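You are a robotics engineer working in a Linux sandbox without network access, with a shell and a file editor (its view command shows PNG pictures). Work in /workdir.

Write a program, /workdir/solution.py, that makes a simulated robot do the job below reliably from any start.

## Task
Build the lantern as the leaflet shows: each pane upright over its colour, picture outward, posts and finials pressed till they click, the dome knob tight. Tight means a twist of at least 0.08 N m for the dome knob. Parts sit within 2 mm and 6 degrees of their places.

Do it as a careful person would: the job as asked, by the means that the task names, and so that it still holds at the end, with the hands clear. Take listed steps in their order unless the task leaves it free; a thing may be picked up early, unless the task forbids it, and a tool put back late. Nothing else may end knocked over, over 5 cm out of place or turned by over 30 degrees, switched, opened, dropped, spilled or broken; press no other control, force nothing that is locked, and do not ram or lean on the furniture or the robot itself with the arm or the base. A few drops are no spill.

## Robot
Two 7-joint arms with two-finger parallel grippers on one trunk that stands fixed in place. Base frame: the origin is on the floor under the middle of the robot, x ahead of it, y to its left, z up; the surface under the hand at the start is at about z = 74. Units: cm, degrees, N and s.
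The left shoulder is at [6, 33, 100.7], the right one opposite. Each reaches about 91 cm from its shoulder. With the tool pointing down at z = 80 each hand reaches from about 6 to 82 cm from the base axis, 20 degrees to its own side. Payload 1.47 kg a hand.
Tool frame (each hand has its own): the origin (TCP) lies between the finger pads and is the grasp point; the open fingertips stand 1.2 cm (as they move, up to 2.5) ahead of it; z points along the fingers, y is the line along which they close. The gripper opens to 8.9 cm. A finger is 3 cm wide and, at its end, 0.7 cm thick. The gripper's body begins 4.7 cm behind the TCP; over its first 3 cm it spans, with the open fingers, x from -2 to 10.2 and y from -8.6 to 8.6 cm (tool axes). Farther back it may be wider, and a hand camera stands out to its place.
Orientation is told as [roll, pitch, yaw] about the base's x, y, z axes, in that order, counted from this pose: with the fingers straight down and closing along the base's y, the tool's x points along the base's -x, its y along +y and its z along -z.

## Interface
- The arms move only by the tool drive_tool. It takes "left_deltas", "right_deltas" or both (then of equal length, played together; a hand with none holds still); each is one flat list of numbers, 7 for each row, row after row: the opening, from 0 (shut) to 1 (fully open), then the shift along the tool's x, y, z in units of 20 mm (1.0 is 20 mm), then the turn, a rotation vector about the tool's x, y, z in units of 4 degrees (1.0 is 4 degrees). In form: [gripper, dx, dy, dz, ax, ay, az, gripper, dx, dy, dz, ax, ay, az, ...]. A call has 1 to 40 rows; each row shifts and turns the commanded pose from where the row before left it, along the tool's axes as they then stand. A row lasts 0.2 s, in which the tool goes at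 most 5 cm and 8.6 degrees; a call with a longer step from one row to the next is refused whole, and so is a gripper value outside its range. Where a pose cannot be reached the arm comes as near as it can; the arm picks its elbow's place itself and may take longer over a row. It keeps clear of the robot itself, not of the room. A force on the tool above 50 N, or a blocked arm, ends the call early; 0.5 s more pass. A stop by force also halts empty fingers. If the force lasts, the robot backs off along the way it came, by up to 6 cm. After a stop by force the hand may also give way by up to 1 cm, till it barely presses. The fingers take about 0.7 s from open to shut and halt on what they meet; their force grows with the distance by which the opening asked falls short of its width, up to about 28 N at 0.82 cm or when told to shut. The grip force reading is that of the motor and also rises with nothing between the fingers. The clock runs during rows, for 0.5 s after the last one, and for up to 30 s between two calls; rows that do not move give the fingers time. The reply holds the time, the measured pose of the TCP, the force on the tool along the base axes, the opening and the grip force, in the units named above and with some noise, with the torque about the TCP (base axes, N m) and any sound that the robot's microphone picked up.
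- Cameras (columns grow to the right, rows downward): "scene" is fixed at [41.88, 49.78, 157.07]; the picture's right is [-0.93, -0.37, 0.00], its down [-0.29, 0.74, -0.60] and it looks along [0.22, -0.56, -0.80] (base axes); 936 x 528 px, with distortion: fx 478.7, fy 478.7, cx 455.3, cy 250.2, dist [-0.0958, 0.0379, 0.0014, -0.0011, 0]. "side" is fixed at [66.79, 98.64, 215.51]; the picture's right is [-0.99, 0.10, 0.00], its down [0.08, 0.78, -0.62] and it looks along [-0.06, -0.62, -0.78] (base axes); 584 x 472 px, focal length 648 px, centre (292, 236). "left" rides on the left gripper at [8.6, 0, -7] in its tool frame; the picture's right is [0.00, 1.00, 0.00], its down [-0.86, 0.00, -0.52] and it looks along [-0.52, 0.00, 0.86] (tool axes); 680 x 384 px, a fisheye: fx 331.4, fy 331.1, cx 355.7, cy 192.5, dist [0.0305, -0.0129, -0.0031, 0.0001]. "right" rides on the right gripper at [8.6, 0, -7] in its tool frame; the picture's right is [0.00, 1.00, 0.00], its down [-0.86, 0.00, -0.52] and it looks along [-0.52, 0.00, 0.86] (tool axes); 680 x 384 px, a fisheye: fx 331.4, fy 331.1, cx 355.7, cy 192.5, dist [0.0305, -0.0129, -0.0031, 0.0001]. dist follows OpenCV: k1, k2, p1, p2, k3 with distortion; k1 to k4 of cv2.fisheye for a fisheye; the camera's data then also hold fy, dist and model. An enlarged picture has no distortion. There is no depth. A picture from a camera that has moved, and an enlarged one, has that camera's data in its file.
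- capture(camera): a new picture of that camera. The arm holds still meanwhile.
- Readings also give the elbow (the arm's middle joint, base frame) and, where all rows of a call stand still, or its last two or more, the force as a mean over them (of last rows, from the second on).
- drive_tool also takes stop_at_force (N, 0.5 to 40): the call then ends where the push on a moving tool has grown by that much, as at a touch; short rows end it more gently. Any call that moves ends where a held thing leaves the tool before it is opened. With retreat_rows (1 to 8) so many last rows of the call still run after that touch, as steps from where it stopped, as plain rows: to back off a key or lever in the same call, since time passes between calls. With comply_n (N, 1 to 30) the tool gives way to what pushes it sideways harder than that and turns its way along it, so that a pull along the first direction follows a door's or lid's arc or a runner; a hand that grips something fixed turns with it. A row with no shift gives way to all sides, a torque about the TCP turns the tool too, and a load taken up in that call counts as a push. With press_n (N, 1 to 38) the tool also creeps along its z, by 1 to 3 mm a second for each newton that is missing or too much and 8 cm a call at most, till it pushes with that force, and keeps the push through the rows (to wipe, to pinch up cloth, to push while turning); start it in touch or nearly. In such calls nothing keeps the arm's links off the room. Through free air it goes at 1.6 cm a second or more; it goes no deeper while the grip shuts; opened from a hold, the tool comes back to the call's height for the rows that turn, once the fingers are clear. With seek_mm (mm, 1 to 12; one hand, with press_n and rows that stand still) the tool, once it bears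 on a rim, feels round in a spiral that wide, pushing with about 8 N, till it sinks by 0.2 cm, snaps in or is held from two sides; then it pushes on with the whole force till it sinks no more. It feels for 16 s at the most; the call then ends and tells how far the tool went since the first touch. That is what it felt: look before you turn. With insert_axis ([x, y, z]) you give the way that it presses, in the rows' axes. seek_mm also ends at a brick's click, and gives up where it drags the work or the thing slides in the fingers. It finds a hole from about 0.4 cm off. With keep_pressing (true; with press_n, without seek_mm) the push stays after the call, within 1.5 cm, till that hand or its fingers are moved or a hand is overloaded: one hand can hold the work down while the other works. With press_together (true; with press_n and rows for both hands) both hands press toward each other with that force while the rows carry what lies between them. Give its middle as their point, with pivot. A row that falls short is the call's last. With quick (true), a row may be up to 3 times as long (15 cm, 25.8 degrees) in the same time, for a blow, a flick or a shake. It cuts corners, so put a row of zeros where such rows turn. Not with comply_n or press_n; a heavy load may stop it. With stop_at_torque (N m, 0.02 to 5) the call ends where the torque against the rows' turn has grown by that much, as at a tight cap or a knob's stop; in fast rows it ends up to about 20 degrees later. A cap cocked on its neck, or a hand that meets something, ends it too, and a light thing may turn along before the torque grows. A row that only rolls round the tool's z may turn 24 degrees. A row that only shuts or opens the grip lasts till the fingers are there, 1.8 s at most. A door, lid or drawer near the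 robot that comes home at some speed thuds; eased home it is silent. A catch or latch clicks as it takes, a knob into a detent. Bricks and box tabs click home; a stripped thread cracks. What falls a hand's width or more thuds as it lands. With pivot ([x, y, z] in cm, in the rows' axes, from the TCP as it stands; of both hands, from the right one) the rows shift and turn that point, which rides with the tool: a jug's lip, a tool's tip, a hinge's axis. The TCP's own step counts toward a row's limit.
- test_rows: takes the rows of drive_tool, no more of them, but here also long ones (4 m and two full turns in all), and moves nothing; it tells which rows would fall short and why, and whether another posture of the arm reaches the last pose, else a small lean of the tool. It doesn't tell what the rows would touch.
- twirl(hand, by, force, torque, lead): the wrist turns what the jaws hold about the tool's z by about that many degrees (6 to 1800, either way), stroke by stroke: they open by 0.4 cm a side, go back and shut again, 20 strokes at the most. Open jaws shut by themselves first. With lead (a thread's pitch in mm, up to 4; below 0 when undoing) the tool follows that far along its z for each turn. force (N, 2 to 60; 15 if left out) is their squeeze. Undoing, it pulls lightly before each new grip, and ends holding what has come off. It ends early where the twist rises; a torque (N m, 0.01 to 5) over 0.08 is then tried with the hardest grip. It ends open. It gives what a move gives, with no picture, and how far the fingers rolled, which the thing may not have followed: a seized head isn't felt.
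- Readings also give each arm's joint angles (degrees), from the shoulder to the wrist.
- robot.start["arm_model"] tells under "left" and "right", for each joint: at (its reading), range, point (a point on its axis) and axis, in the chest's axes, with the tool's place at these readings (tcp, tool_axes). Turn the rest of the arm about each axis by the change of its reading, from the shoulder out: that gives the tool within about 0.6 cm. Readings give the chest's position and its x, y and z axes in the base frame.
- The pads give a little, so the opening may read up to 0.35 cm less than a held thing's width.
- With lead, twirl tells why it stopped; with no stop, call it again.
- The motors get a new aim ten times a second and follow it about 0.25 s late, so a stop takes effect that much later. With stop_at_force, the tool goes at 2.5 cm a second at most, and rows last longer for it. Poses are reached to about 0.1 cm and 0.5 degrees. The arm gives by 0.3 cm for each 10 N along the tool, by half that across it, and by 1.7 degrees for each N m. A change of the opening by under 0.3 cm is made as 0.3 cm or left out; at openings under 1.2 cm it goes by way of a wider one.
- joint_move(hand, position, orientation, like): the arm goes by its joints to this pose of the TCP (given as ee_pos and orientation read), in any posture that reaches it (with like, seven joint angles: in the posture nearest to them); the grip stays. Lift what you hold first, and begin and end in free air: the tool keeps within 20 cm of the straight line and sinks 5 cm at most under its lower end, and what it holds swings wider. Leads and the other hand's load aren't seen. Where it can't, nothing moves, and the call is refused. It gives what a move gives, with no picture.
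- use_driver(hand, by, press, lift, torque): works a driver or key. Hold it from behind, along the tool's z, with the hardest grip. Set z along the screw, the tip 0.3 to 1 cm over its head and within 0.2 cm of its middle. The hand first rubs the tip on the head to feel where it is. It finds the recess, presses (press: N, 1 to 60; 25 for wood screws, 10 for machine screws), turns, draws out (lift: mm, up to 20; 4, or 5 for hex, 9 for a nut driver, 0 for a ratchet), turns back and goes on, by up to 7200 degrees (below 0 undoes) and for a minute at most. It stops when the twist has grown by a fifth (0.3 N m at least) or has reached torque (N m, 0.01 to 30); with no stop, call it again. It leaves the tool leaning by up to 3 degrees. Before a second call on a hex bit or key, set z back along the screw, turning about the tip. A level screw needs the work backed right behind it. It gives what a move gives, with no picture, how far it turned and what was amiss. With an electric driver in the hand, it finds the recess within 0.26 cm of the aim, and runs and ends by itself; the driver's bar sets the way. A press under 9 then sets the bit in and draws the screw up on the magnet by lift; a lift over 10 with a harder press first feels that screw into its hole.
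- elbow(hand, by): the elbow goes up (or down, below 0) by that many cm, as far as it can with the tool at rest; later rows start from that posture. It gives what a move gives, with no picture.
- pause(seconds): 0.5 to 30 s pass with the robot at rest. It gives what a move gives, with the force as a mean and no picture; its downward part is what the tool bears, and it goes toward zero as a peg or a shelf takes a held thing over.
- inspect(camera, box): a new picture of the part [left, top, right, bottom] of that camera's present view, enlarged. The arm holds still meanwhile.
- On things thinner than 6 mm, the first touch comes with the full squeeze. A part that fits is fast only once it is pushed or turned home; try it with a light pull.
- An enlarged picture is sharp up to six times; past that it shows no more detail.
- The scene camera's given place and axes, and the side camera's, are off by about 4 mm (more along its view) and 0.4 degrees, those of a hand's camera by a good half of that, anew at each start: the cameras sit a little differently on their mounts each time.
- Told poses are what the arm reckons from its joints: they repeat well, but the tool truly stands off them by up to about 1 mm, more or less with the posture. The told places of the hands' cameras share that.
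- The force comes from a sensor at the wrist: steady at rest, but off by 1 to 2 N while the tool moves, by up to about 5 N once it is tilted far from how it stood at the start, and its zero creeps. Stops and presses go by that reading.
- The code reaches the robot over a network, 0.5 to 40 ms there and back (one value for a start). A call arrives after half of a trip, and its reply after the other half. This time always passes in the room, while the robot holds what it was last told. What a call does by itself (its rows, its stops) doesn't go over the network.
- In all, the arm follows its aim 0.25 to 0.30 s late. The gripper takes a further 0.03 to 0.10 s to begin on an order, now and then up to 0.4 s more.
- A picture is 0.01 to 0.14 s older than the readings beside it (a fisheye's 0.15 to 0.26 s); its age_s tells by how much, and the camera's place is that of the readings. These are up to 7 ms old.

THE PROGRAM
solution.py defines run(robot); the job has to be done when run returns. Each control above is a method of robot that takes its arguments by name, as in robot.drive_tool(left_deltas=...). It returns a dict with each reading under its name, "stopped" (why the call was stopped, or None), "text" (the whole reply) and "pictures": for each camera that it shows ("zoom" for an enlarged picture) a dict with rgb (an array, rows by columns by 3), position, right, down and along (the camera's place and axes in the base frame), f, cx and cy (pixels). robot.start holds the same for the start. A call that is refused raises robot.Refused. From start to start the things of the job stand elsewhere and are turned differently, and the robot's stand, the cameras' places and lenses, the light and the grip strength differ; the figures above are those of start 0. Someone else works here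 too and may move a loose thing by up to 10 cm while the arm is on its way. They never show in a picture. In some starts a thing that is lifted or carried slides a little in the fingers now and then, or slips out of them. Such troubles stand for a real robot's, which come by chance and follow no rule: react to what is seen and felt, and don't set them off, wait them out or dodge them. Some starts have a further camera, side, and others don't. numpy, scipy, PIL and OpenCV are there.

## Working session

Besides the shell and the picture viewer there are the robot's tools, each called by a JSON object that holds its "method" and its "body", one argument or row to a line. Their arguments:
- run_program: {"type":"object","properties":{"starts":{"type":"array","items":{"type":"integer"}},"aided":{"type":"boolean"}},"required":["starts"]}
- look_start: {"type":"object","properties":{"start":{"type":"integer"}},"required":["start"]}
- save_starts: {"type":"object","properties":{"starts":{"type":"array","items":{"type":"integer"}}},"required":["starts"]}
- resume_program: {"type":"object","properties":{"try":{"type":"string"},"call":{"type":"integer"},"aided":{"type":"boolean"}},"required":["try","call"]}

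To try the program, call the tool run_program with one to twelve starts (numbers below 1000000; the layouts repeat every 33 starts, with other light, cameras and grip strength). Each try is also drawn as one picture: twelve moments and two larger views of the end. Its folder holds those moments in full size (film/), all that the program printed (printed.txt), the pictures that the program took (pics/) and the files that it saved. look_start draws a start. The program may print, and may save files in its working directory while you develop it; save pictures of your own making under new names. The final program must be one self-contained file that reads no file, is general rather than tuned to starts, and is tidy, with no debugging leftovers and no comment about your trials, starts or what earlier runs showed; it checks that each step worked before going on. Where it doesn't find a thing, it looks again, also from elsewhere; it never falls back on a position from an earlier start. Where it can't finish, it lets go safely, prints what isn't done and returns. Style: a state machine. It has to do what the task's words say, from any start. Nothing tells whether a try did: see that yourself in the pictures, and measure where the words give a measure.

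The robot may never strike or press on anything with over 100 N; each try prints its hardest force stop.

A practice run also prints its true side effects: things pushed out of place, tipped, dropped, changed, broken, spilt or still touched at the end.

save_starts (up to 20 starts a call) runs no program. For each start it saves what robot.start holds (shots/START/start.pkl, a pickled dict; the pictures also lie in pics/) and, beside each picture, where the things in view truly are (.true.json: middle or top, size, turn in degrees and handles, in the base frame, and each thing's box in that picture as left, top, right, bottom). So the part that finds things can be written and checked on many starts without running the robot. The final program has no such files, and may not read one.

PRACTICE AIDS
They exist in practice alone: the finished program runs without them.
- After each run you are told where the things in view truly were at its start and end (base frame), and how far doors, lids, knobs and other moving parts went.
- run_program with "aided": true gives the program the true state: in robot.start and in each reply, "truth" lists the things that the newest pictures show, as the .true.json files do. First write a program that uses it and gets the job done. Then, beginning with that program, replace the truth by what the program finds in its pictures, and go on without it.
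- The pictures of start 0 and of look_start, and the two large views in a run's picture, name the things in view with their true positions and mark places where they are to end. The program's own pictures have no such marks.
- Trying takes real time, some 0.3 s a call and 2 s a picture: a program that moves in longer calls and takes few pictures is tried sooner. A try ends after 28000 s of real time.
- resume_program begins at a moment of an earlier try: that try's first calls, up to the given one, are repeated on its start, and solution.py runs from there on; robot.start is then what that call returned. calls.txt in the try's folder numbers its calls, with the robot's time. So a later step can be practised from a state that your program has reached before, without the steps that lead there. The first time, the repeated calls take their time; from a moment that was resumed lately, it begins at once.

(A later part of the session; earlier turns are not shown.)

```bash
cd /workdir; cat dev/src/45_search.py dev/src/50_bench.py
```

```text
# ---------------------------------------------------------------------------------------------
# Searching the table
# ---------------------------------------------------------------------------------------------

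@dataclass
class Stance:
    """One way in which a thing rests on the table, and how it is found.

    Probes are (tint, weight, points) around the place where it rests; a weight below 0 asks for
    the tint's absence. They are tried at each of the turns. Starts are the poses over that place
    from which the fit sets out, each with the spreads of a shift and a turn in the thing's axes.
    """

    probes: list
    turns: range
    starts: list


def inside_outside(tint, half_x, half_y, z, margin=0.7):
    return [(tint, sign, along_sides(rectangle(half_x - sign * margin, half_y - sign * margin, z), 5))
            for sign in (1, -1)]


def small_part_stance(shape):
    """Upright, or lying with any heading."""
    radius, length = shape.width / 2, shape.profile[-1][0]
    lying = frame(spin(Y * 90), (-0.4 * length, 0, radius))
    return Stance([("gold", 1, circle(0.6 * radius, 1.1 * radius, 8)),
                   ("gold", -1, circle(2.3 * radius, 1.1 * radius, 12))], range(1),
                  [(np.eye(4), (0.3, 0.3, 0.3, 1, 1, 0)),
                   *((turned(degrees) @ lying, (0.3, 0.3, 0.3, 12, 12, 0)) for degrees in ANY_TURN)])


def rack_stance(half_x, half_y):
    """On the mat."""
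    (_, _, inside), (_, _, outside) = inside_outside("wood", half_x, half_y, 1.0)
    return Stance([("wood", 0.5, inside), ("mat", -1.5, inside), ("mat", 1, outside)],
                  range(0, 180, 4), LEVEL)


ANY_TURN = range(0, 360, 30)
LEVEL = [(np.eye(4), (0.3, 0.3, 0.02, 0.2, 0.2, 2.5))]
IN_SLOT = (0.15, 0.5, 0.02, 0.3, 2, 1.5)
STANCES = {
    MAT.name: [Stance(inside_outside("mat", 16.0, 33.5, MAT_THICKNESS), range(-12, 13, 2),
                      [(np.eye(4), (0.5, 0.5, 0, 0, 0, 1))])],
    BASE.name: [Stance([(tint, 0.25, apply(turned(side), [(5.5, y, 2.0) for y in (-3, -1, 1, 3)]))
                        for tint, side in SIDES.items()], range(0, 360, 5), LEVEL)],
    ROOF.name: [Stance(inside_outside("red", 6.1, 6.1, 1.4), range(0, 90, 5), LEVEL)],
    POST.name: [Stance([("gold", 1, [(0, 0, z) for z in (3, 5, 7, 9, 11)]),
                        ("gold", -0.7, circle(1.9, 11, 8)), ("gold", -0.3, [(0, 0, 14)])], range(1),
                       [(turned(degrees, Z * 1.5), (0.3, 0.3, 0.02, 0.7, 0.7, 10))
                        for degrees in (0, 30, 60)])],
    PANE.name: [],
    POST_RACK.name: [rack_stance(2.4, 10.4)],
    PANE_RACK.name: [rack_stance(2.6, 10.8)],
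    LEAFLET.name: [Stance([("white", sign, [(sign * x, y, 0) for x in (0.5, 1.5) for y in range(-23, 24, 2)])
                           for sign in (1, -1)], range(-40, 41, 2), LEVEL)],
    TEA_LIGHT.name: [Stance([("white", 1, circle(1.3, 2.0, 8)), ("white", -1, circle(3.0, 2.0, 12))],
                            range(1), [(np.eye(4), (0.4, 0.4, 0.4, 8, 8, 0))])],
    KNOB.name: [small_part_stance(KNOB)],
    FINIAL.name: [small_part_stance(FINIAL)],
}


def best_fit(thing, starts, views, blockers):
    """Fits the thing from each of the starts, a pose and its spreads, and keeps the best fit."""
    for rounds in (1, 3):
        fits = []
        for thing.pose, sigma in starts:
            pivot = frame(thing.pose[:3, :3], thing.middle)
            support = refine([thing], views, blockers, pivot, sigma, rounds=rounds)
            fits.append((support, thing.pose, sigma))
        fits.sort(key=lambda fit: -fit[0])
        starts = [fit[1:] for fit in fits[:3]]
    support, thing.pose, _ = fits[0]
    return support


def read_picture(pane, views, blockers):
    """Turns the pane's pose the way round that its picture shows. Tells how clearly the views show
    that, and the hue of the picture's border."""
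    signs = np.repeat([1, -1], [len(PANE_BORDER), len(PANE_FIELD)])
    readings = []
    for pose in pane.pose @ FLIPS:
        points, clearness, hue = apply(pose, PANE_BORDER + PANE_FIELD), 0.0, np.zeros(3)
        for view in views:
            pixels = view.pixels(points)
            colours = sample(view.map("colour"), pixels[None])[0]
            hues = colours / (colours.sum(1, keepdims=True) + 1e-6) - (0.355, 0.34, 0.305)
            weights = (max(0.0, unit(view.eye - pane.middle) @ pose[:3, 0]) * view.shows(pixels, 2)
                       * ~hidden(view.eye, points, np.concatenate([view.fingers, blockers])))
            clearness += weights @ (signs * ramp(np.linalg.norm(hues, axis=1), 0.05, 0.1) - signs / 2)
            hue += (weights * (signs > 0)) @ hues
        readings.append((clearness, hue, pose))
    clearness, hue, pane.pose = max(readings, key=lambda reading: reading[0])
    return clearness, hue


class Chart:
    """The table from above, as several views show it. What has been found is masked out."""

    CELL = 0.25

    def __init__(self, views, low=(20, -60), high=(95, 60)):
        self.views = views
        x, y = np.meshgrid(*(np.arange(a, b, self.CELL) for a, b in zip(low, high)), indexing="ij")
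        self.points = np.stack([x, y, np.zeros_like(x)], -1)
        self.masks = []
        for view in views:
            camera = view.picture
            mask = np.zeros(camera["rgb"].shape[:2], np.float32)
            cv2.circle(mask, (int(camera["cx"]), int(camera["cy"])), int(1.03 * camera["f"]), 1, -1)
            view.paint(mask, grown(np.concatenate([view.fingers, view.load]), 0.15))
            self.masks.append(mask)

    def cover(self, thing):
        for view, mask in zip(self.views, self.masks):
            view.paint(mask, grown(thing.boxes, 0.2))

    def evidence(self, tint, height):
        """For each place, the share of the views that show the tint at this height over it."""
        seen, count = 0.0, 0.4
        for view, mask in zip(self.views, self.masks):
            pixels = view.pixels(self.points + Z * height)
            valid = sample(mask, pixels, cv2.BORDER_CONSTANT)
            seen, count = seen + valid * sample(view.map(tint), pixels), count + valid
        return seen / count

    def places(self, stance, near=None):
        """The poses at which the probes agree with the views, the best first."""
        pad = int(40 / self.CELL)
        rows, columns = self.points.shape[:2]
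        layers = {(tint, point[2]) for tint, _, points in stance.probes for point in points}
        layers = {layer: np.pad(self.evidence(*layer), pad) for layer in layers}
        best, turns = np.full((2, rows, columns), -1.0, np.float32)
        for degrees in stance.turns:
            score = np.zeros((rows, columns), np.float32)
            for tint, weight, points in stance.probes:
                cells = np.round(apply(turned(degrees), points) / self.CELL).astype(int) + pad
                score += weight / len(points) * sum(layers[tint, point[2]][i:i + rows, j:j + columns]
                                                    for point, (i, j, _) in zip(points, cells))
            score = cv2.GaussianBlur(score, (0, 0), 1.0)
            turns[score > best] = degrees
            best = np.maximum(best, score)
        if near is not None:
            best[np.linalg.norm(self.points[..., :2] - near[:2], axis=-1) > 16] = -1
        while best.max() > 0.15:
            cell = np.unravel_index(np.argmax(best), best.shape)
            yield turned(turns[cell], self.points[cell])
            cv2.circle(best, (int(cell[1]), int(cell[0])), int(3 / self.CELL), -1, -1)


# ---------------------------------------------------------------------------------------------
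# What is known of the things on the table
# ---------------------------------------------------------------------------------------------

TABLE_HEIGHT = 74.0
GOOD_FIT = 0.3


def boxes_of(things):
    return np.concatenate([NO_BOXES, *(thing.boxes for thing in things)])


def levelled(pose, height):
    """The pose set upright at this height."""
    return frame(spin(arc(pose[:3, 2], Z)) @ pose[:3, :3], (*pose[:2, 3], height))


class Bench:
    """The things on the table. A thing whose place is not known has no pose."""

    def __init__(self):
        self.table = Thing(TABLE, turned(0, Z * TABLE_HEIGHT))
        self.mat, self.leaflet = Thing(MAT), Thing(LEAFLET)
        self.base, self.roof = Thing(BASE, seat=np.eye(4)), Thing(ROOF)
        self.tea_light, self.knob = Thing(TEA_LIGHT), Thing(KNOB)
        self.posts = [Thing(POST) for _ in range(4)]
        self.finials = [Thing(FINIAL) for _ in range(4)]
        self.panes = {colour: Thing(PANE) for colour in PANE_HUES}
        self.racks = [Thing(POST_RACK), Thing(PANE_RACK), Thing(PANE_RACK)]
        self.steps = [[self.tea_light], self.posts, *([pane] for pane in self.panes.values()),
                      [self.roof], self.finials, [self.knob]]
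        self.things = [self.base, self.roof, *self.posts, self.leaflet, *self.racks,
                       *self.panes.values(), self.tea_light, self.knob, *self.finials]

    @property
    def mat_top(self):
        return self.table.pose[2, 3] + MAT_THICKNESS

    @property
    def host(self):
        """The part of the lantern that the next parts go onto."""
        return self.base if self.roof.seat is None else self.roof

    @property
    def members(self):
        return [thing for thing in self.things if thing.seat is not None]

    @property
    def finished(self):
        """The room that the finished lantern will take."""
        return Thing(LANTERN, self.base.pose)

    def known(self, *without):
        return [thing for thing in self.things if thing.pose is not None and thing not in without]

    def blockers(self, *without):
        """The boxes of what may hide a thing from a camera."""
        return boxes_of(self.known(self.leaflet, *without))

    def scene(self, part):
        """The corners of the part and of what it goes onto."""
        return np.concatenate([self.host.corners, part.corners])

    def ceiling(self, things):
        """A height that none of the things comes up to but the leaflet, wherever they stand."""
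        if self.mat.pose is None:
            return TABLE_HEIGHT + 30
        tops = [heights(thing.boxes)[1] for thing in things if thing is not self.leaflet]
        return max(self.mat_top + 11.5, *tops)

    def set_height(self, mat_top):
        rise = Z * (mat_top - self.mat_top)
        self.table.pose, self.mat.pose = moved(self.table.pose, rise), moved(self.mat.pose, rise)

    def ground(self, points):
        """The height of the mat or the table under the points."""
        on_mat = (np.abs(apply(np.linalg.inv(self.mat.boxes[0]), points)[..., :2]) < 1).all(-1)
        return self.table.pose[2, 3] + MAT_THICKNESS * on_mat

    def seat_pose(self, seat):
        return self.host.pose @ inv(self.host.seat) @ seat

    def free_seats(self, part):
        """For each place that the part may go to, the farthest first, its seats there."""
        corners = [apply(quarter, (CORNER, CORNER, 0)) for quarter in QUARTERS]
        corners.sort(key=lambda corner: -apply(self.base.pose, corner) @ (1, 0.1, 0))
        if part in self.posts:
            places, turns = [corner + Z * 2.0 for corner in corners], SIDES.values()
        elif part in self.finials:
            places, turns = [corner + Z * 12.6 for corner in corners], ANY_TURN
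        elif part is self.roof:
            places, turns = [Z * 11.2], SIDES.values()
        elif part in (self.tea_light, self.knob):
            places, turns = [Z * (15.8 if part is self.knob else 1.0)], ANY_TURN
        else:
            side = next(SIDES[colour] for colour, pane in self.panes.items() if pane is part)
            places, turns = [CORNER * level(side) + Z * 2.0], [side]
        return [[turned(turn, place) for turn in turns] for place in places
                if all(norm(member.seat[:3, 3] - place) > 0.5 for member in self.members)]

    def free_spots(self, part):
        """Places on the mat with room around them, also beside the finished lantern."""
        obstacles = np.concatenate([boxes_of(self.known(part)), grown(self.finished.boxes, 4.5)])
        spots = apply(self.mat.pose, [(x, y, MAT_THICKNESS) for x in np.arange(-13, 14, 2)
                                      for y in np.arange(-30, 31, 2.5)])
        room = column(1.4, 1.4, 0.0, 3.0)[None]
        return [spot for spot in spots if clearance(turned(0, spot) @ room, obstacles) > 2.2]

    def move_lantern(self, host_pose):
        self.host.pose = host_pose
        for member in self.members:
            member.pose = self.seat_pose(member.seat)

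    def fit_lantern(self, view):
        """Corrects the lantern's pose by a view of it. Tells whether the view shows it there."""
        host = self.host
        before = host.pose
        self.move_lantern(levelled(before, self.mat_top + host.seat[2, 3]))
        guides = [host] + [post for post in self.posts if post.seat is not None and host is self.base]
        sigma = (0.3, 0.3, 0.15, 0.4, 0.4, 1.5)
        found = refine(guides, [view], self.blockers(*guides), host.pose, sigma) > GOOD_FIT
        self.move_lantern(host.pose if found else before)
        return found

    def slots(self, pane):
        """Poses in the racks at which the pane would not meet another one."""
        others = boxes_of(other for other in self.known(pane) if other.shape is PANE)
        poses = [rack.pose @ turned(0, (0, y, 0.6)) for rack in self.racks[1:] if rack.pose is not None
                 for y in np.linspace(-5.4, 5.4, 10)]
        return [pose for pose in poses if clearance(grown(pose @ PANE.boxes, 0.6), others) > 0]

    def guesses(self, thing, chart, near):
        """For each place where the thing may be, the starts of a fit; the likeliest place first."""
        if thing.shape is PANE and self.slots(thing):
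            yield [(pose, IN_SLOT) for pose in self.slots(thing)]
        for stance in STANCES[thing.shape.name]:
            for place in itertools.islice(chart.places(stance, near), 3):
                yield [(place @ start, sigma) for start, sigma in stance.starts]

    def find(self, thing, chart, near=None, rise=0.0):
        """Looks for the thing in the chart; it has no pose after this if it is not there."""
        chart.points[..., 2] = rise + (self.table.pose[2, 3] if thing is self.mat
                                       else self.ground(chart.points))
        for starts in self.guesses(thing, chart, near):
            support = best_fit(thing, starts, chart.views, self.blockers(thing))
            if support > GOOD_FIT or not thing.shape.edges:
                self.tidy(thing)
                return True
        thing.pose = None
        return False

    def tidy(self, thing):
        """Sets a round thing upright if it nearly is; turns its x axis down if it lies."""
        axis, origin = thing.pose[:3, 2], thing.pose[:3, 3]
        if thing.shape.profile and thing.lies:
            thing.pose = frame(axes(np.cross(Z, axis), axis), origin)
        elif thing.shape.profile and thing.tilt < 8:
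            height = min(self.table.pose[2, 3], self.mat_top, key=lambda z: abs(z - origin[2]))
            thing.pose = levelled(turned(0, thing.middle), height)

    def find_lantern(self, chart):
        host, before = self.host, self.host.pose
        for member in self.members:
            member.pose = None
        found = self.find(self.mat, chart) and self.find(host, chart, rise=host.seat[2, 3])
        if found and host is self.roof:
            host.pose = min((host.pose @ quarter for quarter in QUARTERS),
                            key=lambda pose: angle(pose[:3, 0], before[:3, 0]))
        if found or before is not None:
            self.move_lantern(levelled(host.pose if found else before, self.mat_top + host.seat[2, 3]))
        if not found:
            raise Trouble("the mat or the lantern is not to be seen")

    def survey(self, views, held):
        """Finds every thing anew in views of the whole table. Tells which were not found."""
        chart = Chart(views)
        fixtures = {thing: thing.pose for thing in (self.leaflet, *self.racks)}
        for thing in self.known(*held, *self.members):
            thing.pose = None
        self.find_lantern(chart)
        for thing in sorted(self.things, key=lambda thing: thing.seat is None):
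            near = None
            if thing is self.leaflet:
                near = self.mat.middle + 25 * X
            elif thing is self.racks[0]:
                poses = [fixtures[thing], *(post.pose for post in self.posts)]
                near = next((pose[:3, 3] for pose in poses if pose is not None), None)
            if thing.pose is None and not self.find(thing, chart, near):
                thing.pose = fixtures.get(thing)
            if thing.pose is not None and thing not in held:
                chart.cover(thing)
        self.tell_panes_apart(views, held)
        return [thing for thing in self.things if thing.pose is None]

    def tell_panes_apart(self, views, held):
        """Deals the poses of the loose panes out to the colours that their pictures have."""
        loose = {colour: pane for colour, pane in self.panes.items()
                 if pane.seat is None and pane not in held}
        hues = [np.zeros(3) if pane.pose is None else read_picture(pane, views, self.blockers(pane))[1]
                for pane in loose.values()]
        order = max(itertools.permutations(loose), key=lambda colours: sum(
            hue @ PANE_HUES[colour] for hue, colour in zip(hues, colours)))
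        for colour, pose in zip(order, [pane.pose for pane in loose.values()]):
            loose[colour].pose = pose

    def find_again(self, thing, views):
        """Looks for a thing near its last place in close views of that place."""
        last = thing.middle
        chart = Chart(views, last[:2] - 9, last[:2] + 9)
        for other in self.known(thing):
            chart.cover(other)
        if len(views) < 2 or not self.find(thing, chart):
            raise Trouble(f"the {thing.shape.name} is not where it was")

    def fit_loose(self, part, view):
        """Corrects a loose part's pose by a view of it. Tells whether it is still in its place."""
        before = part.middle
        lean = 2.5 if part.lies or part.shape in (PANE, TEA_LIGHT) else 0.7
        support = refine([part], [view], self.blockers(part), turned(0, before),
                         (0.35, 0.35, 0.05, lean, lean, 6))
        self.tidy(part)
        return support > GOOD_FIT and norm(part.middle - before) < 1.0

    def fit_held(self, part, waist, own, other):
        """Finds the lantern, and the part in the fingers over it, in views by both hands."""
        if not self.fit_lantern(own):
            raise Trouble("the lantern is not where it was")
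        host, views = self.host.pose, [own]
        if self.fit_lantern(other):
            other.tool = host @ inv(self.host.pose) @ other.tool
            views.append(other)
        self.move_lantern(host)
        start, fits = part.pose, []
        pivot = frame(own.tool[:3, :3], apply(start, Z * waist))
        for slide in (1.0, 3.0):
            part.pose, sigma = start, (0.3 * slide, 0.12, 0.4 * slide, 0.7, 3.0 * slide, 0.7)
            support = refine([part], views, self.blockers(part), pivot, sigma)
            fits.append((support - 0.02 * slide, part.pose))
        support, part.pose = max(fits, key=lambda fit: fit[0])
        if support < GOOD_FIT:
            raise Trouble(f"the {part.shape.name} is not to be made out in the fingers")

    def sits(self, part, seat, height, view):
        """Whether the view shows the part so high over this seat."""
        self.fit_lantern(view)
        expected = moved(self.seat_pose(seat), Z * height)
        seen = Thing(part.shape, expected)
        pivot = frame(expected[:3, :3], seen.middle)
        support = refine([seen], [view], self.blockers(part), pivot, (0.15, 0.15, 0.15, 1.5, 1.5, 1.5))
        return (support > GOOD_FIT and norm(seen.middle - pivot[:3, 3]) < 0.35
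                and norm(spin_of(seen.pose[:3, :3].T @ expected[:3, :3])) < 5)
```

```bash
cd /workdir; cat dev/src/60_pilot.py; cat dev/exp/trace.py dev/exp/limit.py dev/off.py dev/edit.py
```

```text
# ---------------------------------------------------------------------------------------------
# Moving through free space
# ---------------------------------------------------------------------------------------------

# Turn and lean of the tool, and the place of its camera, for pictures of the whole table.
OVERVIEWS = {
    "right": [(0, -8, (24, -24, 116)), (180, 36, (52, -24, 118)), (180, 36, (52, -2, 118))],
    "left": [(0, -8, (24, 0, 116)), (0, -8, (20, 16, 108)), (0, -8, (24, 30, 116)),
             (180, 36, (52, 22, 118))],
}


def looking(rotation, target, distance):
    """The pose at which the tool has this rotation and its camera looks at the target."""
    camera = rotation @ LENS[:3]
    return frame(rotation, target - distance * camera[:, 2] - camera[:, 3])


def easiest(options):
    """The options, each a cost and some values, without the impossible ones, the cheapest first."""
    ranked = sorted(options, key=lambda option: option[0])
    return [option[1:] for option in ranked if np.isfinite(option[0])]


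class Pilot:
    """Takes the hands from place to place. While one works, the other is parked and looks on."""

    def __init__(self, link, bench):
        self.bench = bench
        self.hands = [Hand(link, "right"), Hand(link, "left")]

    @property
    def held(self):
        return [hand.part for hand in self.hands if hand.part]

    def other(self, hand):
        return self.hands[hand is self.hands[0]]

    def routes(self, hand, start, joints, goal, body, things):
        """Free ways up, over all things and down, each with the joint angles at its end."""
        chain, obstacles = hand.chain, boxes_of(things)
        ceiling = self.bench.ceiling(things)
        for inward, rise in ((0, 2), (7, 2), (14, 6)):
            ends = [moved(pose, Z * max(0.0, ceiling + rise - heights(pose @ body)[0]) - X * inward)
                    for pose in (start, goal)]
            ends = [chain.within_reach(pose) for pose in ends]
            legs = blend(start, ends[0], shift=1.0) + blend(ends[1], goal, shift=1.0)
            if clearance(swept(legs, body), obstacles) < 0.1:
                continue
            up, down = blend(start, ends[0]), blend(ends[1], goal)
            arrival = chain.follow(up + blend(*ends) + down, joints)
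            if arrival is None:
                continue
            for _, roll in sorted((abs(arrival[6] + roll), roll) for roll in (-360, 0, 360)):
                over = [chain.within_reach(pose) for pose in blend(*ends, roll * chain.roll_sense)]
                if abs(arrival[6] + roll) < 205 and clearance(swept(over, body), obstacles) > 0.8:
                    yield up + up[-1:] + over + over[-1:] + down, arrival + np.eye(7)[6] * roll

    def fly(self, hand, goal):
        """Takes the hand to the goal if there is a way. Tells whether there was."""
        things = self.bench.known(*self.held)
        for poses, _ in self.routes(hand, hand.pose, hand.joints, goal, hand.body, things):
            if hand.can_follow(poses):
                hand.parked = False
                if hand.drive(poses, rest=4):
                    raise Trouble(f"the {hand.name} hand was stopped on its way")
                hand.settle(goal, 0.3)
                return True
        return False

    def travel(self, hand, goal):
        self.park(self.other(hand))
        if not self.fly(hand, goal):
            raise Trouble(f"the {hand.name} hand finds no way")

    def park(self, hand):
        """Takes the hand out of the way, to where its camera sees the lantern."""
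        if hand.parked:
            return
        base = self.bench.base.pose
        x, y = (54.0, 0.0) if base is None else base[:2, 3]
        eye = np.array([max(x - 26, 28), y + 40 * hand.side, 116])
        if not hand.part:
            hand.opening = FULL_OPENING
        if not self.fly(hand, frame(axes(Z, (x, y, 85) - eye), eye) @ inv(LENS)):
            raise Trouble(f"the {hand.name} hand finds no way aside")
        hand.parked = True

    def rise(self, hand):
        """Takes the hand straight up till it is clear of everything."""
        hand.ease()
        obstacles = boxes_of([self.bench.table, *self.bench.known(*self.held)])
        for _ in range(8):
            if clearance(hand.pose @ hand.body, obstacles) > 1.5:
                return
            hand.drive(blend(hand.pose, hand.chain.within_reach(moved(hand.pose, 2 * Z)), shift=1.0))

    def overview(self, hand, shift):
        """Pictures of the table on the hand's side, from places that are so far off the usual."""
        self.park(self.other(hand))
        if not hand.part:
            hand.opening = 0.0
        return [snap(hand) for turn, lean, eye in OVERVIEWS[hand.name]
                if self.fly(hand, looking(aimed(turn, lean), eye + shift, 0))]

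    def circle_round(self, hand, thing):
        """Enlarged pictures of a thing, with the tool turned four ways."""
        poses = [looking(spin(Y * -lean) @ aimed(turn), thing.middle, 27) for turn, lean
                 in ((180, 30), (90 * hand.side, 15), (0, 0), (-90 * hand.side, 15))]
        return [zoom(hand, thing.corners, 0.8) for pose in poses
                if self.fly(hand, hand.chain.within_reach(pose))]

    def close_views(self, thing, margin):
        """Enlarged pictures of a thing and so many cm around it, each from another direction."""
        hand = min(self.hands, key=lambda hand: norm(hand.chain.shoulder - thing.middle)
                   + 12 * hand.parked)
        self.park(self.other(hand))
        hand.opening = FULL_OPENING
        obstacles, blockers = boxes_of(self.bench.known()), self.bench.blockers(thing)
        options = []
        for turn, lean, distance in itertools.product(range(0, 360, 30), (0, -20, 20), (24, 30)):
            pose = looking(aimed(turn, lean), thing.middle, distance)
            eye = apply(pose, LENS[:3, 3])
            cost = (hand.chain.effort(pose) + 0.1 * distance + 0.02 * abs(lean)
                    + 0.003 * norm(spin_of(pose[:3, :3].T @ hand.pose[:3, :3]))
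                    + 8 * hidden(eye, (thing.corners + thing.middle) / 2, blockers).mean())
            options.append((cost, pose, eye - thing.middle))
        directions = []
        for pose, direction in easiest(options):
            if (all(angle(direction, other) > 38 for other in directions)
                    and clearance(pose @ hand.body, obstacles) > 1.5 and self.fly(hand, pose)):
                directions.append(direction)
                yield zoom(hand, thing.corners, margin)
import pickle, os, time, sys, traceback
np.set_printoptions(precision=2,suppress=True,linewidth=200)
os.makedirs('keep',exist_ok=True)
class G: b=None; state='init'; calls=0; views=[]; log=open('keep/log.txt','w'); t0=time.time(); stop=None; cpu=0
def log(*a):
    t=G.b.link.readings.get('t',0) if G.b else 0
    print(f'{G.calls:4d} {t:6.1f}',*a,file=G.log,flush=True)
def snapshot():
    b=G.b; B=b.bench; j=b.job
    return dict(things=[(t.pose,t.seat) for t in (B.table,B.mat,*B.things)],state=G.state,call=G.calls,
        hands={h.name:dict(pose=h.pose,width=h.width,mount=h.mount,gain=h.gain,hold=h.hold,joints=h.joints,parked=h.parked,opening=h.opening,part=B.things.index(h.part) if h.part else None) for h in b.pilot.hands},
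        job=j and dict(hand=j.hand.name,part=B.things.index(j.part),grasp=vars(j.grasp),goal=j.goal,seat=j.seat),unfastened=[B.things.index(p) for p in b.unfastened],truth=b.link.readings.get('truth'))
def wrapm(cls,name,after):
    f=getattr(cls,name) if cls else globals()[name]
    def g(*a,**k):
        t=time.time(); r=f(*a,**k); after(r,time.time()-t,*a,**k); return r
    if cls: setattr(cls,name,g)
    else: globals()[name]=g
def _view(r,dt,v,pic,hand):
    G.views.append(dict(data={k:x for k,x in G.pic.items() if k!='rgb'},focal=pic['f'],hand=hand.name,snap=snapshot())); log(f'   view {len(G.views)-1} {hand.name} f={pic["f"]:.0f}')
wrapm(View,'__init__',_view)
def _call(r,dt,link,name,**k):
    G.calls+=1
    if name in('capture','inspect'): G.pic=r['pictures']['zoom' if name=='inspect' else k['camera']]
    if r.get('heard'): log('   HEARD',r['heard'])
    if r.get('stopped'): log('   stopped',name,str(r['stopped'])[:150])
    if name=='test_rows' and 'fall short' in r['text']: log('   test:',r['text'][:230])
    if name=='twirl': log('   twirl',r.get('fingers rolled'),r.get(k['hand']+'_ee_pos'),r.get(k['hand']+'_force'),r.get(k['hand']+'_finger_gap'))
wrapm(Link,'call',_call)
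_refine=refine
def refine(things,views,blockers,pivot,sigma,*a,**k):
    before=things[0].pose; s=_refine(things,views,blockers,pivot,sigma,*a,**k)
    if sys._getframe(1).f_code.co_name!='best_fit':
        e=inv(pivot)@things[0].pose@inv(before)@pivot
        log(f'   fit {things[0].shape.name} x{len(views)} support {s:.2f}',e[:3,3],spin_of(e[:3,:3]).round(1))
    return s
_feel=Hand.feel_down
def feel(h,depth,limit,**k):
    z=h.pose[2,3]; p=h.pose[:2,3]; c=G.calls; r=_feel(h,depth,limit,**k); log(f'   feel {depth:.2f} left {r:.2f} z {h.pose[2,3]:.2f} force',h.force.round(1),'aside',h.pose[:2,3]-p,'calls',G.calls-c); return r
Hand.feel_down=feel
wrapm(Hand,'grip',lambda r,dt,h,o: log(f'   grip {o:.2f} -> {h.width:.2f}',h.force.round(1)))
wrapm(Pilot,'fly',lambda r,dt,p,h,g: log(f'   fly {h.name} {r}',g[:3,3].round(1),f'lean {angle(g[:3,2],-Z):.0f} cam {heading(g[:3,0]):.0f}',h.joints.round(0),f'slack {h.chain.slack(g):.1f}'))
wrapm(Bench,'find_again',lambda r,dt,B,t,v: log(f'   found {t.shape.name}',t.middle,f'tilt {t.tilt:.0f} heading {heading(t.pose[:3,2]):.0f} {dt:.1f}s'))
def _survey(r,dt,B,v,held):
    log('   survey missing',[t.shape.name for t in r],f'{dt:.0f}s')
    log('     '+' | '.join(f'{t.shape.name[:6]} {t.middle.round(1).tolist()} t{t.tilt:.0f} h{heading(t.pose[:3,2 if t.lies else 0]):.0f}' for t in [B.mat]+B.known() if t.seat is None or t is B.base))
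    G.views[-1]['after']=snapshot()
wrapm(Bench,'survey',_survey)
def _wrap_state(name):
    f=getattr(Builder,name)
    def g(b):
        G.b=b; G.state=name; j=b.job
        log(name.upper(),f'[{time.time()-G.t0:.0f}s]',*((j.part.shape.name,j.hand.name,'seat' if j.seat is not None else 'mat',j.goal[:3,3].round(1),f'cost {j.grasp.cost:.1f}') if name=='pick' else ()))
        if G.stop and G.stop(b,name): return State.DONE
        try: return f(b)
        except Trouble as e: log('!! TROUBLE',e); save(); raise
    setattr(Builder,name,g)
for s in State:
    if s is not State.DONE: _wrap_state(s.name.lower())
def save(): pickle.dump(dict(views=G.views,last=snapshot()),open('keep/trace.pkl','wb'))
_run=run
def run(robot):
    try: _run(robot)
    except Exception: log(traceback.format_exc()); raise
    finally: save(); print(f'[{G.calls} calls, {len(G.views)} views, {time.time()-G.t0:.0f}s real, t={G.b.link.readings["t"]:.0f}]')
G.stop=lambda b,name: b.failures>=3
"""offline helpers"""
import sys,pickle,json,glob,time; sys.path.insert(0,'/workdir/dev')
from core import *
from montage import montage
np.set_printoptions(precision=3,suppress=True,linewidth=200)
class FH:
    def __init__(s,name,pose,mount=None,opening=8.9): s.name=name; s.side=1 if name=='left' else -1; s.pose=pose; s.mount=np.eye(4) if mount is None else mount; s.width=opening; s.gain=np.ones(3); s.part=None
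def loadkeep(path):
    d=pickle.load(open(path,'rb')); hands={}; out=[]
    for v in d['views']:
        if v['hand']:
            h=hands.setdefault(v['hand'],FH(v['hand'],v['tool'],v['mount'])); h.pose=v['tool']; h.width=v.get('opening') or 0.0
            if v.get('gain') is not None: h.gain=v['gain']
            w=View(v['data'],h); w.tag=v.get('tag'); w.rgb=v['data']['rgb']; w.width=h.width; out.append(w)
    d['hands']=hands
    return out,d
def draw(v,things,blockers=NO_BOXES,im=None,col=(255,0,255),r=1,scale=1):
    if im is None: im=cv2.resize(v.picture['rgb'][:,:,::-1],None,fx=scale,fy=scale,interpolation=cv2.INTER_CUBIC)
    for t in things:
        others=[o.boxes for o in things if o is not t]
        for tint,pts,n,px in outline(t,v,np.concatenate([blockers,*others])):
            for u in (v.pixels(pts)+.5)*scale-.5: cv2.circle(im,(int(round(u[0]*16)),int(round(u[1]*16))),int(16*r),col,-1,cv2.LINE_AA,4)
    return im
def delta(a,b):
    e=inv(a)@b; return np.r_[e[:3,3],spin_of(e[:3,:3])]
def orth(v,O,e1,e2,a,b,ppc,grid=0.5):
    A=np.arange(a[0],a[1],1/ppc)+0.5/ppc; B=np.arange(b[0],b[1],1/ppc)+0.5/ppc
    G=np.asarray(O,float)+A[None,:,None]*e1+B[:,None,None]*e2
    px=v.pixels(G); im=sample(v.picture['rgb'],px)[:,:,::-1].copy(); im[~v.shows(px,0)]=0
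    for g in np.arange(np.ceil(a[0]/grid)*grid,a[1],grid): im[::3,min(im.shape[1]-1,int((g-a[0])*ppc))]=(255,255,0) if abs(g)>1e-6 else (255,0,255)
    for g in np.arange(np.ceil(b[0]/grid)*grid,b[1],grid): im[min(im.shape[0]-1,int((g-b[0])*ppc)),::3]=(255,255,0) if abs(g)>1e-6 else (255,0,255)
    return im
class Trace:
    def __init__(s,folder):
        s.folder=folder; d=pickle.load(open(f'{folder}/keep/trace.pkl','rb')); s.views=d['views']; s.last=d['last']; s.index={}
        for f in sorted(glob.glob(f'{folder}/pics/*.json')):
            if f.endswith('.true.json'): continue
            j=json.load(open(f)); s.index.setdefault(s.key(j),[]).append(f[:-5]+'.png')
        s.hands={n:FH(n,np.eye(4)) for n in('left','right')}
    def key(s,j): return (j['f'],j['cx'],j['cy'],j.get('age_s'),*np.round(j['position'],2))
    def bench(s,snap):
        if isinstance(snap,int): snap=s.views[snap]['snap']
        B=Bench()
        for t,(p,seat) in zip((B.table,B.mat,*B.things),snap['things']): t.pose,t.seat=None if p is None else rigid(p),seat
        for n,h in snap['hands'].items():
            H=s.hands[n]; H.pose,H.width,H.mount,H.gain,H.hold=h['pose'],h['width'],h['mount'],h['gain'],h['hold']; H.part=None if h['part'] is None else B.things[h['part']]
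        j=snap['job']; B.part=j and B.things[j['part']]; B.job=j
        return B
    def view(s,i):
        v=s.views[i]; h=v['snap']['hands'][v['hand']]; H=s.hands[v['hand']]; keep=H.pose,H.width,H.part
        H.pose,H.width=h['pose'],h['width']; H.part=None if h['part'] is None else Thing(Bench().things[h['part']].shape,h['pose']@h['hold'])
        pic={**v['data'],'rgb':cv2.imread(s.index[s.key(v['data'])][0])[:,:,::-1].copy()}
        if 'model' not in pic:
            j=v['snap']['job']; focal=v.get('focal') or FINEST*norm(apply(h['pose'],LENS[:3,3])-apply(v['snap']['things'][2+j['part']][0],(0,0,1))) if j else 1e9
            pic=reduced(pic,focal)
        w=View(pic,H); H.pose,H.width,H.part=keep
        return w

def spy(out):
    """records the supports of refine calls"""
    import core
    if not hasattr(core,'_refine'): core._refine=core.refine
    def r(things,views,*a,**k):
        x=core._refine(things,views,*a,**k); out.append((things[0].shape.name,len(views),round(x,2))); return x
    core.refine=r
def joins(T): return [i for i,v in enumerate(T.views[:-1]) if v['snap']['state']=='join' and v['hand']==v['snap']['job']['hand'] and T.views[i+1]['hand']!=v['hand']]
def replay_join(T,i):
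    B=T.bench(i); own,other=T.view(i),T.view(i+1); h=own.hand; other.fingers=h.pose@gripper(h.width); before=B.part.pose; out=[]; spy(out)
    try: B.fit_held(B.part,HANDLING[B.part.shape.name].waist,own,other)
    except Trouble as e: out.append(str(e))
    return B,own,other,before,out
def fitsize(im,n=680): return cv2.resize(im,(n,int(n*im.shape[0]/im.shape[1])))
def overlay(v,th,B,n=680,r=1):
    return draw(v,th,B.blockers(*th),r=r,scale=n/v.picture['rgb'].shape[1])
def sub(p,*pairs):
    p=p if '/' in p else '/workdir/dev/src/'+p
    s=open(p).read()
    for a,b in zip(pairs[::2],pairs[1::2]):
        assert s.count(a)==1,(p,a,s.count(a)); s=s.replace(a,b)
    open(p,'w').write(s)
def between(p,a,b,new):
    """replaces from the start of a up to the start of b"""
    p=p if '/' in p else '/workdir/dev/src/'+p
    s=open(p).read(); assert s.count(a)==1,(a,s.count(a)); i=s.index(a); j=len(s) if b is None else s.index(b,i)
    open(p,'w').write(s[:i]+new+s[j:])
```

```bash
cd /workdir; for s in 335 340 347; do echo "=========== $s"; grep -n -B14 -A3 "TROUBLE" <(grep -v "view\|fly" runs/024_start$s/keep/log.txt) | cut -c1-220 | head -90; done
```

```text
=========== 335
80- 286  492.8    fit base x1 support 0.78 [-0.03  0.    0.05] [-0.1  0.1 -0. ]
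81- 286  492.8    fit post x1 support 0.85 [-0.03 -0.    0.06] [ 0.2 -0.1 -0.2]
82- 286  492.8 CHOOSE [524s]
83- 286  492.8 FASTEN [524s]
84- 289  498.9    fit base x1 support 0.68 [-0.09  0.01  0.18] [ 0.1 -0.  -0.1]
85- 302  515.7    HEARD snap
86- 302  515.7    feel 1.50 left 0.60 z 89.23 force [-1.3 -2.  12.3] aside [0.06 0.  ] calls 12
87- 306  520.8 CHOOSE [554s]
88- 307  520.8 PICK [554s] post right seat [54.2 10.7 77.1] cost 0.0
89- 310  529.5    fit post x1 support 0.92 [-0.12 -0.08  0.01] [ 0.1 -0.1  2. ]
90- 313  536.0    grip 0.00 -> 1.59 [0.  0.2 0.5]
91- 314  537.5 JOIN [567s]
92- 316  540.8    HEARD thud
93- 316  540.8    stopped drive_tool stopped in row 14 (right hand): the held thing left the tool; the commanded pose is now the measured one
94: 316  540.8 !! TROUBLE the post slipped out of the fingers
95- 316  540.8 RECOVER [571s]
96- 319  544.9 SURVEY [574s]
97- 343  594.1    survey missing [] 13s
98- 343  594.1      mat [56.5, 6.1, 74.5] t0 h0 | base [59.0, 6.1, 75.9] t0 h0 | roof [57.1, -20.2, 76.1] t1 h0 | post [69.1, -23.2, 81.4] t0 h-2 | post [63.7, 36.5, 81.4] t1 h67 | leafle [90.1, -7.1, 87.8] t0 h-6 | post
99- 343  594.1 CHOOSE [627s]
100: 343  594.1 !! TROUBLE there is no way to handle the post
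101- 343  594.1 RECOVER [628s]
102- 343  594.1 SURVEY [628s]
103- 369  659.6    survey missing [] 12s
--
113- 385  703.8    fit post x2 support 0.84 [ 0.09 -0.07 -0.1 ] [-0.1 -0.6  0. ]
114- 396  718.3    feel 0.75 left 0.20 z 86.33 force [-0.5 -1.   5.2] aside [0.11 0.03] calls 7
115- 407  731.5    feel 0.75 left -0.04 z 86.10 force [ 0.3  0.  -0. ] aside [0.01 0.02] calls 6
116- 412  737.4    feel 0.64 left 0.32 z 85.78 force [-0.6 -0.7  5.2] aside [ 0.02 -0.01] calls 5
117- 415  741.4    grip 3.20 -> 3.21 [ 0.1 -0.1  0.2]
118- 416  743.7 VERIFY [777s]
119- 417  743.7    fit base x1 support 0.90 [ 0.   -0.01  0.02] [ 0.1 -0.1  0.1]
120- 417  743.7    fit post x1 support 0.92 [-0.    0.03  0.07] [-0.  0. -0.]
121- 417  743.7 CHOOSE [778s]
122- 417  743.7 FASTEN [778s]
123- 423  760.2    fit base x1 support 0.84 [0.07 0.23 0.03] [ 0.1 -0.1  0.4]
124- 436  777.0    HEARD snap
125- 436  777.0    feel 1.50 left 0.69 z 89.15 force [-5.4  3.8 24.5] aside [ 0.22 -0.12] calls 12
126- 440  782.1 CHOOSE [814s]
127: 440  782.1 !! TROUBLE there is no way to handle the post
128- 440  782.1 RECOVER [814s]
129- 440  782.1 SURVEY [814s]
130- 466  834.3    survey missing [] 13s
131- 466  834.3      mat [56.5, 6.1, 74.5] t0 h0 | base [58.9, 6.1, 75.9] t0 h0 | roof [57.1, -20.2, 76.2] t1 h0 | post [63.8, 36.5, 81.4] t1 h37 | leafle [90.4, -5.6, 87.8] t0 h-6 | post r [69.2, -15.5, 75.6] t0 h0 | pa
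132- 466  834.3 CHOOSE [867s]
133: 466  834.3 !! TROUBLE there is no way to handle the post
134- 466  834.3 RECOVER [868s]
135- 466  834.3 SURVEY [868s]
136- 492  899.5    survey missing [] 11s
137- 492  899.5      mat [56.5, 6.1, 74.5] t0 h0 | base [58.9, 6.1, 75.9] t0 h1 | roof [57.1, -20.2, 76.2] t1 h0 | post [63.7, 36.4, 81.4] t1 h56 | leafle [90.4, -5.1, 87.8] t0 h-6 | post r [69.3, -15.5, 75.6] t0 h-0 | p
138- 492  899.5 CHOOSE [925s]
139: 492  899.5 !! TROUBLE there is no way to handle the post
140- 492  899.5 RECOVER [925s]
=========== 340
287- 887 1398.6    fit finial x1 support 0.66 [ 0.   -0.03  0.08] [ 0.4 -0.9 -0. ]
288- 887 1398.6 CHOOSE [1524s]
289- 887 1398.6 FASTEN [1524s]
290- 890 1403.9    fit roof x1 support 0.83 [ 0.02  0.03 -0.09] [ 0.1 -0.1  0. ]
291- 899 1415.8    HEARD snap
292- 899 1415.8    feel 1.50 left 0.87 z 92.62 force [-0.6  0.2 10. ] aside [ 0.16 -0.08] calls 8
293- 903 1420.9 CHOOSE [1551s]
294- 912 1439.6    found finial [ 37.71 -14.07  75.73] tilt 89 heading -180 0.5s
295- 913 1439.6 PICK [1563s] finial right mat [ 49.5 -26.8  75.1] cost 0.9
296- 916 1443.4    fit finial x1 support 0.95 [-0.02  0.    0.01] [0.4 0.8 0.1]
297- 919 1449.7    grip 0.00 -> 1.73 [-0.1  0.  -0.1]
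298- 920 1451.2 SET_DOWN [1571s]
299- 922 1456.6    HEARD thud
300- 922 1456.6    stopped drive_tool stopped in row 25 (right hand): the held thing left the tool; the commanded pose is now the measured one
301: 922 1456.6 !! TROUBLE the finial slipped out of the fingers
302- 922 1456.6 RECOVER [1577s]
303- 925 1460.7 SURVEY [1580s]
304- 949 1509.0    survey missing [] 4s
--
340-1057 1696.1    fit roof x1 support 0.90 [ 0.02  0.02 -0.15] [ 0.1 -0.1  0.1]
341-1072 1715.1    HEARD snap
342-1072 1715.1    feel 1.50 left 0.85 z 92.53 force [-3.9  2.  38.8] aside [ 0.15 -0.52] calls 14
343-1077 1721.3 CHOOSE [1830s]
344-1086 1740.8    found dome knob [ 46.7  -11.07  76.17] tilt 87 heading 44 0.5s
345-1090 1753.2 PICK [1849s] dome knob left mat [ 42.3 -14.   76.2] cost 1.7
346-1094 1764.1    fit dome knob x1 support 0.71 [ 0.01 -0.   -0.04] [-0.2  0.  -0.3]
347-1097 1770.5    grip 0.00 -> 2.76 [ 0.1 -0.1  0.6]
348-1098 1772.1 SET_DOWN [1861s]
349-1109 1788.0    feel 1.20 left 0.33 z 78.06 force [-0.8  1.2  3.1] aside [ 0.01 -0.04] calls 8
350-1111 1790.8    grip 4.20 -> 4.15 [0.2 0.  0.4]
351-1112 1793.2 CHOOSE [1884s]
352-1122 1819.2    found dome knob [ 43.61 -14.06  76.14] tilt 89 heading -0 0.5s
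353-1123 1819.2 PICK [1899s] dome knob right mat [ 49.5 -26.9  75.3] cost 1.5
354:1123 1819.2 !! TROUBLE the right hand finds no way
355-1123 1819.2 RECOVER [1899s]
356-1123 1819.2 SURVEY [1899s]
357-1147 1865.4    survey missing [] 3s
358-1147 1865.4      mat [46.5, 1.0, 74.4] t0 h0 | base [49.0, 1.1, 75.8] t0 h0 | leafle [81.1, -0.0, 87.7] t0 h4 | post r [59.0, -20.5, 75.6] t0 h0 | pane r [37.9, 22.5, 75.2] t0 h0 | pane r [53.9, 22.6, 75.2] t0 h0 | d
359-1147 1865.4 CHOOSE [1935s]
360-1156 1889.2    found dome knob [ 43.6  -14.06  76.18] tilt 88 heading -0 0.6s
361-1157 1889.2 PICK [1951s] dome knob right mat [ 49.5 -24.4  75.3] cost 1.5
362:1157 1889.2 !! TROUBLE the right hand finds no way
363-1157 1889.2 RECOVER [1951s]
364-1157 1889.2 SURVEY [1951s]
365-1181 1935.8    survey missing [] 3s
366-1181 1935.8      mat [46.5, 1.0, 74.4] t0 h0 | base [49.0, 1.1, 75.8] t0 h0 | leafle [81.1, -0.0, 87.7] t0 h4 | post r [59.1, -20.6, 75.5] t0 h0 | pane r [37.9, 22.5, 75.2] t0 h0 | pane r [53.9, 22.6, 75.2] t0 h0 | d
367-1181 1935.8 CHOOSE [1990s]
368-1190 1959.7    found dome knob [ 43.62 -14.07  76.18] tilt 89 heading 0 0.6s
369-1191 1959.7 PICK [2006s] dome knob right mat [ 51.4 -29.4  75.3] cost 0.7
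370:1191 1959.7 !! TROUBLE the right hand finds no way
371-1191 1959.7 RECOVER [2006s]
=========== 347
326-1036 1578.1 PICK [1739s] dome knob right mat [47.9 -7.8 76.2] cost 0.5
327-1039 1585.5    fit dome knob x1 support 0.74 [ 0.06 -0.03 -0.02] [5.2 0.4 0.4]
328-1042 1592.2    grip 0.00 -> 2.72 [-0.7  0.3  2.5]
329-1043 1593.7 SET_DOWN [1750s]
330-1054 1613.4    feel 1.20 left 0.42 z 77.45 force [-0.2 -0.2  1.5] aside [-0.04  0.  ] calls 7
331-1056 1616.1    grip 4.20 -> 4.17 [ 0.1 -0.1  0.4]
332-1057 1618.5 CHOOSE [1773s]
333-1063 1626.0    found dome knob [48.44 -8.91 76.14] tilt 87 heading -61 0.5s
334-1064 1626.0 PICK [1779s] dome knob right mat [ 50.4 -26.9  75.2] cost 1.5
335-1068 1636.9    fit dome knob x1 support 0.77 [ 0.03  0.02 -0.  ] [7.3 4.1 0.9]
336-1071 1643.6    grip 0.00 -> 2.75 [-0.2 -0.1  0.1]
337-1072 1645.2 SET_DOWN [1791s]
338-1074 1651.1    HEARD thud, thud
339-1074 1651.1    stopped drive_tool stopped in row 28 (right hand): the held thing left the tool; the commanded pose is now the measured one
340:1074 1651.1 !! TROUBLE the dome knob slipped out of the fingers
341-1074 1651.1 RECOVER [1798s]
342-1075 1652.5    HEARD thud, thud, thud, thud
343-1077 1655.1 SURVEY [1801s]
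344-1101 1703.4    survey missing ['dome knob'] 2s
345-1101 1703.4      mat [61.5, -8.9, 74.4] t0 h-0 | base [64.3, -9.0, 75.8] t0 h-1 | leafle [96.1, -19.2, 87.7] t0 h-4 | post r [74.2, -30.5, 75.5] t0 h0 | pane r [53.2, 12.5, 75.1] t0 h-0 | pane r [69.0, 12.5, 75.1] t0
346:1101 1703.4 !! TROUBLE the dome knob is not to be seen
347-1101 1703.4 RECOVER [1836s]
348-1101 1703.4 SURVEY [1836s]
349-1128 1766.1    survey missing ['dome knob'] 2s
350-1128 1766.1      mat [61.5, -8.9, 74.4] t0 h-0 | base [64.4, -9.0, 75.8] t0 h-0 | leafle [96.1, -18.7, 87.7] t0 h-4 | post r [74.1, -30.6, 75.5] t1 h1 | pane r [53.2, 12.6, 75.1] t0 h-0 | pane r [69.0, 12.6, 75.1] t0
351-1128 1766.1 CHOOSE [1880s]
352:1128 1766.1 !! TROUBLE the dome knob is not to be seen
353-1128 1766.1 RECOVER [1880s]
```

```bash
cd /workdir; for d in runs/02[0-4]_*; do echo "== $d  picks: $(grep -c ' PICK ' $d/keep/log.txt)"; grep -v "view\|fly\|fit \|feel " $d/keep/log.txt | grep -B6 "slipped" | grep "PICK\|grip\|stopped\|slipped" | cut -c1-130; done; ls runs/024_start347; head -c 1500 runs/024_start347/calls.txt
```

```text
== runs/020_start2  picks: 
== runs/021_start203  picks: 0
== runs/022_start200  picks: 17
== runs/023_start300  picks: 1
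== runs/023_start305  picks: 1
== runs/023_start307  picks: 8
 451  784.1 PICK [780s] green pane left seat [49.   5.7 76.7] cost 0.0
 457  805.2    grip 0.00 -> 0.28 [-0.1 -0.   0.1]
 460  808.1    stopped drive_tool stopped in row 4 (left hand): the held thing left the tool; the commanded pose is now the measur
 460  808.1 !! TROUBLE the green pane slipped out of the fingers
== runs/024_start333  picks: 21
== runs/024_start335  picks: 8
 307  520.8 PICK [554s] post right seat [54.2 10.7 77.1] cost 0.0
 313  536.0    grip 0.00 -> 1.59 [0.  0.2 0.5]
 316  540.8    stopped drive_tool stopped in row 14 (right hand): the held thing left the tool; the commanded pose is now the meas
 316  540.8 !! TROUBLE the post slipped out of the fingers
== runs/024_start337  picks: 23
  65  142.0 PICK [176s] tea light right seat [64.   6.1 75.7] cost 0.0
  74  155.7    grip 0.00 -> 3.73 [-0.7 -0.4  1.7]
  77  158.9    stopped drive_tool stopped in row 6 (right hand): the held thing left the tool; the commanded pose is now the measu
  77  158.9 !! TROUBLE the tea light slipped out of the fingers
== runs/024_start338  picks: 23
== runs/024_start340  picks: 26
 913 1439.6 PICK [1563s] finial right mat [ 49.5 -26.8  75.1] cost 0.9
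 919 1449.7    grip 0.00 -> 1.73 [-0.1  0.  -0.1]
 922 1456.6    stopped drive_tool stopped in row 25 (right hand): the held thing left the tool; the commanded pose is now the meas
 922 1456.6 !! TROUBLE the finial slipped out of the fingers
== runs/024_start343  picks: 29
 320  541.0 PICK [581s] post right seat [59.4 -8.7 76.7] cost 0.0
 326  555.7    grip 0.00 -> 1.60 [0.1 0.1 0.2]
 329  560.5    stopped drive_tool stopped in row 14 (right hand): the held thing left the tool; the commanded pose is now the meas
 329  560.5 !! TROUBLE the post slipped out of the fingers
 787 1239.4 PICK [1351s] finial right mat [ 48.5 -26.8  74.9] cost 0.9
 794 1255.9    grip 0.00 -> 1.72 [-0.2 -0.2  0.1]
 797 1264.9    stopped drive_tool stopped in row 35 (right hand): the held thing left the tool; the commanded pose is now the meas
 797 1264.9 !! TROUBLE the finial slipped out of the fingers
1202 1923.3 PICK [1956s] dome knob right mat [ 50.5 -26.9  75.1] cost 0.3
1209 1939.2    grip 0.00 -> 2.73 [-0.3 -0.2  2.1]
1212 1945.8    stopped drive_tool stopped in row 22 (right hand): the held thing left the tool; the commanded pose is now the meas
1212 1945.8 !! TROUBLE the dome knob slipped out of the fingers
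== runs/024_start347  picks: 22
1064 1626.0 PICK [1779s] dome knob right mat [ 50.4 -26.9  75.2] cost 1.5
1071 1643.6    grip 0.00 -> 2.75 [-0.2 -0.1  0.1]
1074 1651.1    stopped drive_tool stopped in row 28 (right hand): the held thing left the tool; the commanded pose is now the meas
1074 1651.1 !! TROUBLE the dome knob slipped out of the fingers
== runs/024_start348  picks: 19
1006 1012.0 PICK [1396s] finial right seat [53.5 -8.9 87.3] cost 0.0
1012 1025.1    grip 0.00 -> 1.75 [-0.1 -0.1  0.1]
1015 1030.6    stopped drive_tool stopped in row 18 (right hand): the held thing left the tool; the commanded pose is now the meas
1015 1030.6 !! TROUBLE the finial slipped out of the fingers
== runs/024_start349  picks: 1
  67  146.5 PICK [179s] tea light left seat [64.   1.  75.6] cost 0.0
  75  162.6    grip 0.00 -> 3.69 [ 0.  -0.  -0.2]
  81  170.7    stopped drive_tool stopped in row 5 (left hand): the held thing left the tool; the commanded pose is now the measur
  81  170.7 !! TROUBLE the tea light slipped out of the fingers
== runs/024_start350  picks: 18
== runs/024_start355  picks: 8
== runs/024_start360  picks: 21
calls.txt
film
film.png
keep
pics
printed.txt
solution.py
1 0.1 s capture
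2 0.1 s capture
3 0.2 s test_rows
4 8.8 s drive_tool
5 11.4 s drive_tool
6 11.4 s test_rows
7 14.7 s drive_tool
8 14.8 s capture
9 14.8 s test_rows
10 21.9 s drive_tool
11 22.0 s capture
12 22.0 s test_rows
13 25.3 s drive_tool
14 25.4 s capture
15 25.4 s test_rows
16 31.1 s drive_tool
17 31.2 s test_rows
18 40.4 s drive_tool
19 42.7 s drive_tool
20 42.7 s capture
21 42.7 s test_rows
22 46.1 s drive_tool
23 46.1 s capture
24 46.1 s test_rows
25 49.3 s drive_tool
26 49.3 s capture
27 49.4 s test_rows
28 56.5 s drive_tool
29 56.5 s capture
30 58.1 s test_rows
31 62.4 s drive_tool
32 62.4 s inspect
33 62.4 s test_rows
34 67.2 s drive_tool
35 67.2 s inspect
36 67.3 s test_rows
37 72.0 s drive_tool
38 72.0 s inspect
39 72.1 s test_rows
40 80.6 s drive_tool
41 82.2 s drive_tool
42 82.2 s inspect
43 82.8 s test_rows
44 87.5 s drive_tool
45 87.6 s test_rows
46 94.0 s drive_tool
47 94.0 s inspect
48 94.0 s test_rows
49 98.8 s drive_tool
50 98.8 s inspect
51 98.8 s test_rows
52 103.6 s drive_tool
53 103.6 s inspect
54 103.7 s test_rows
55 112.2 s drive_tool
56 113.8 s drive_tool
57 113.8 s inspect
58 128.2 s test_rows
59 131.8 s drive_tool
60 131.8 s inspect
61 131.8 s test_rows
62 140.4 s drive_tool
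63 141.1 s drive_tool
64 141.1 s inspect
65 141.4 s test_rows
66 141.5 s test_rows
67 150.0 s drive_tool
68 150.8 s drive_tool
69 150.8 s inspect
70 152.2 s drive_tool
71 153.6 s drive_tool
72 154.9 s drive_tool
73 156.2 s drive_tool
74 159.6 s drive_tool
75 161.3 s drive_tgrep: runs/020_start2/keep/log.txt: No such file or directory
grep: runs/020_start2/keep/log.txt: No such file or directory
```

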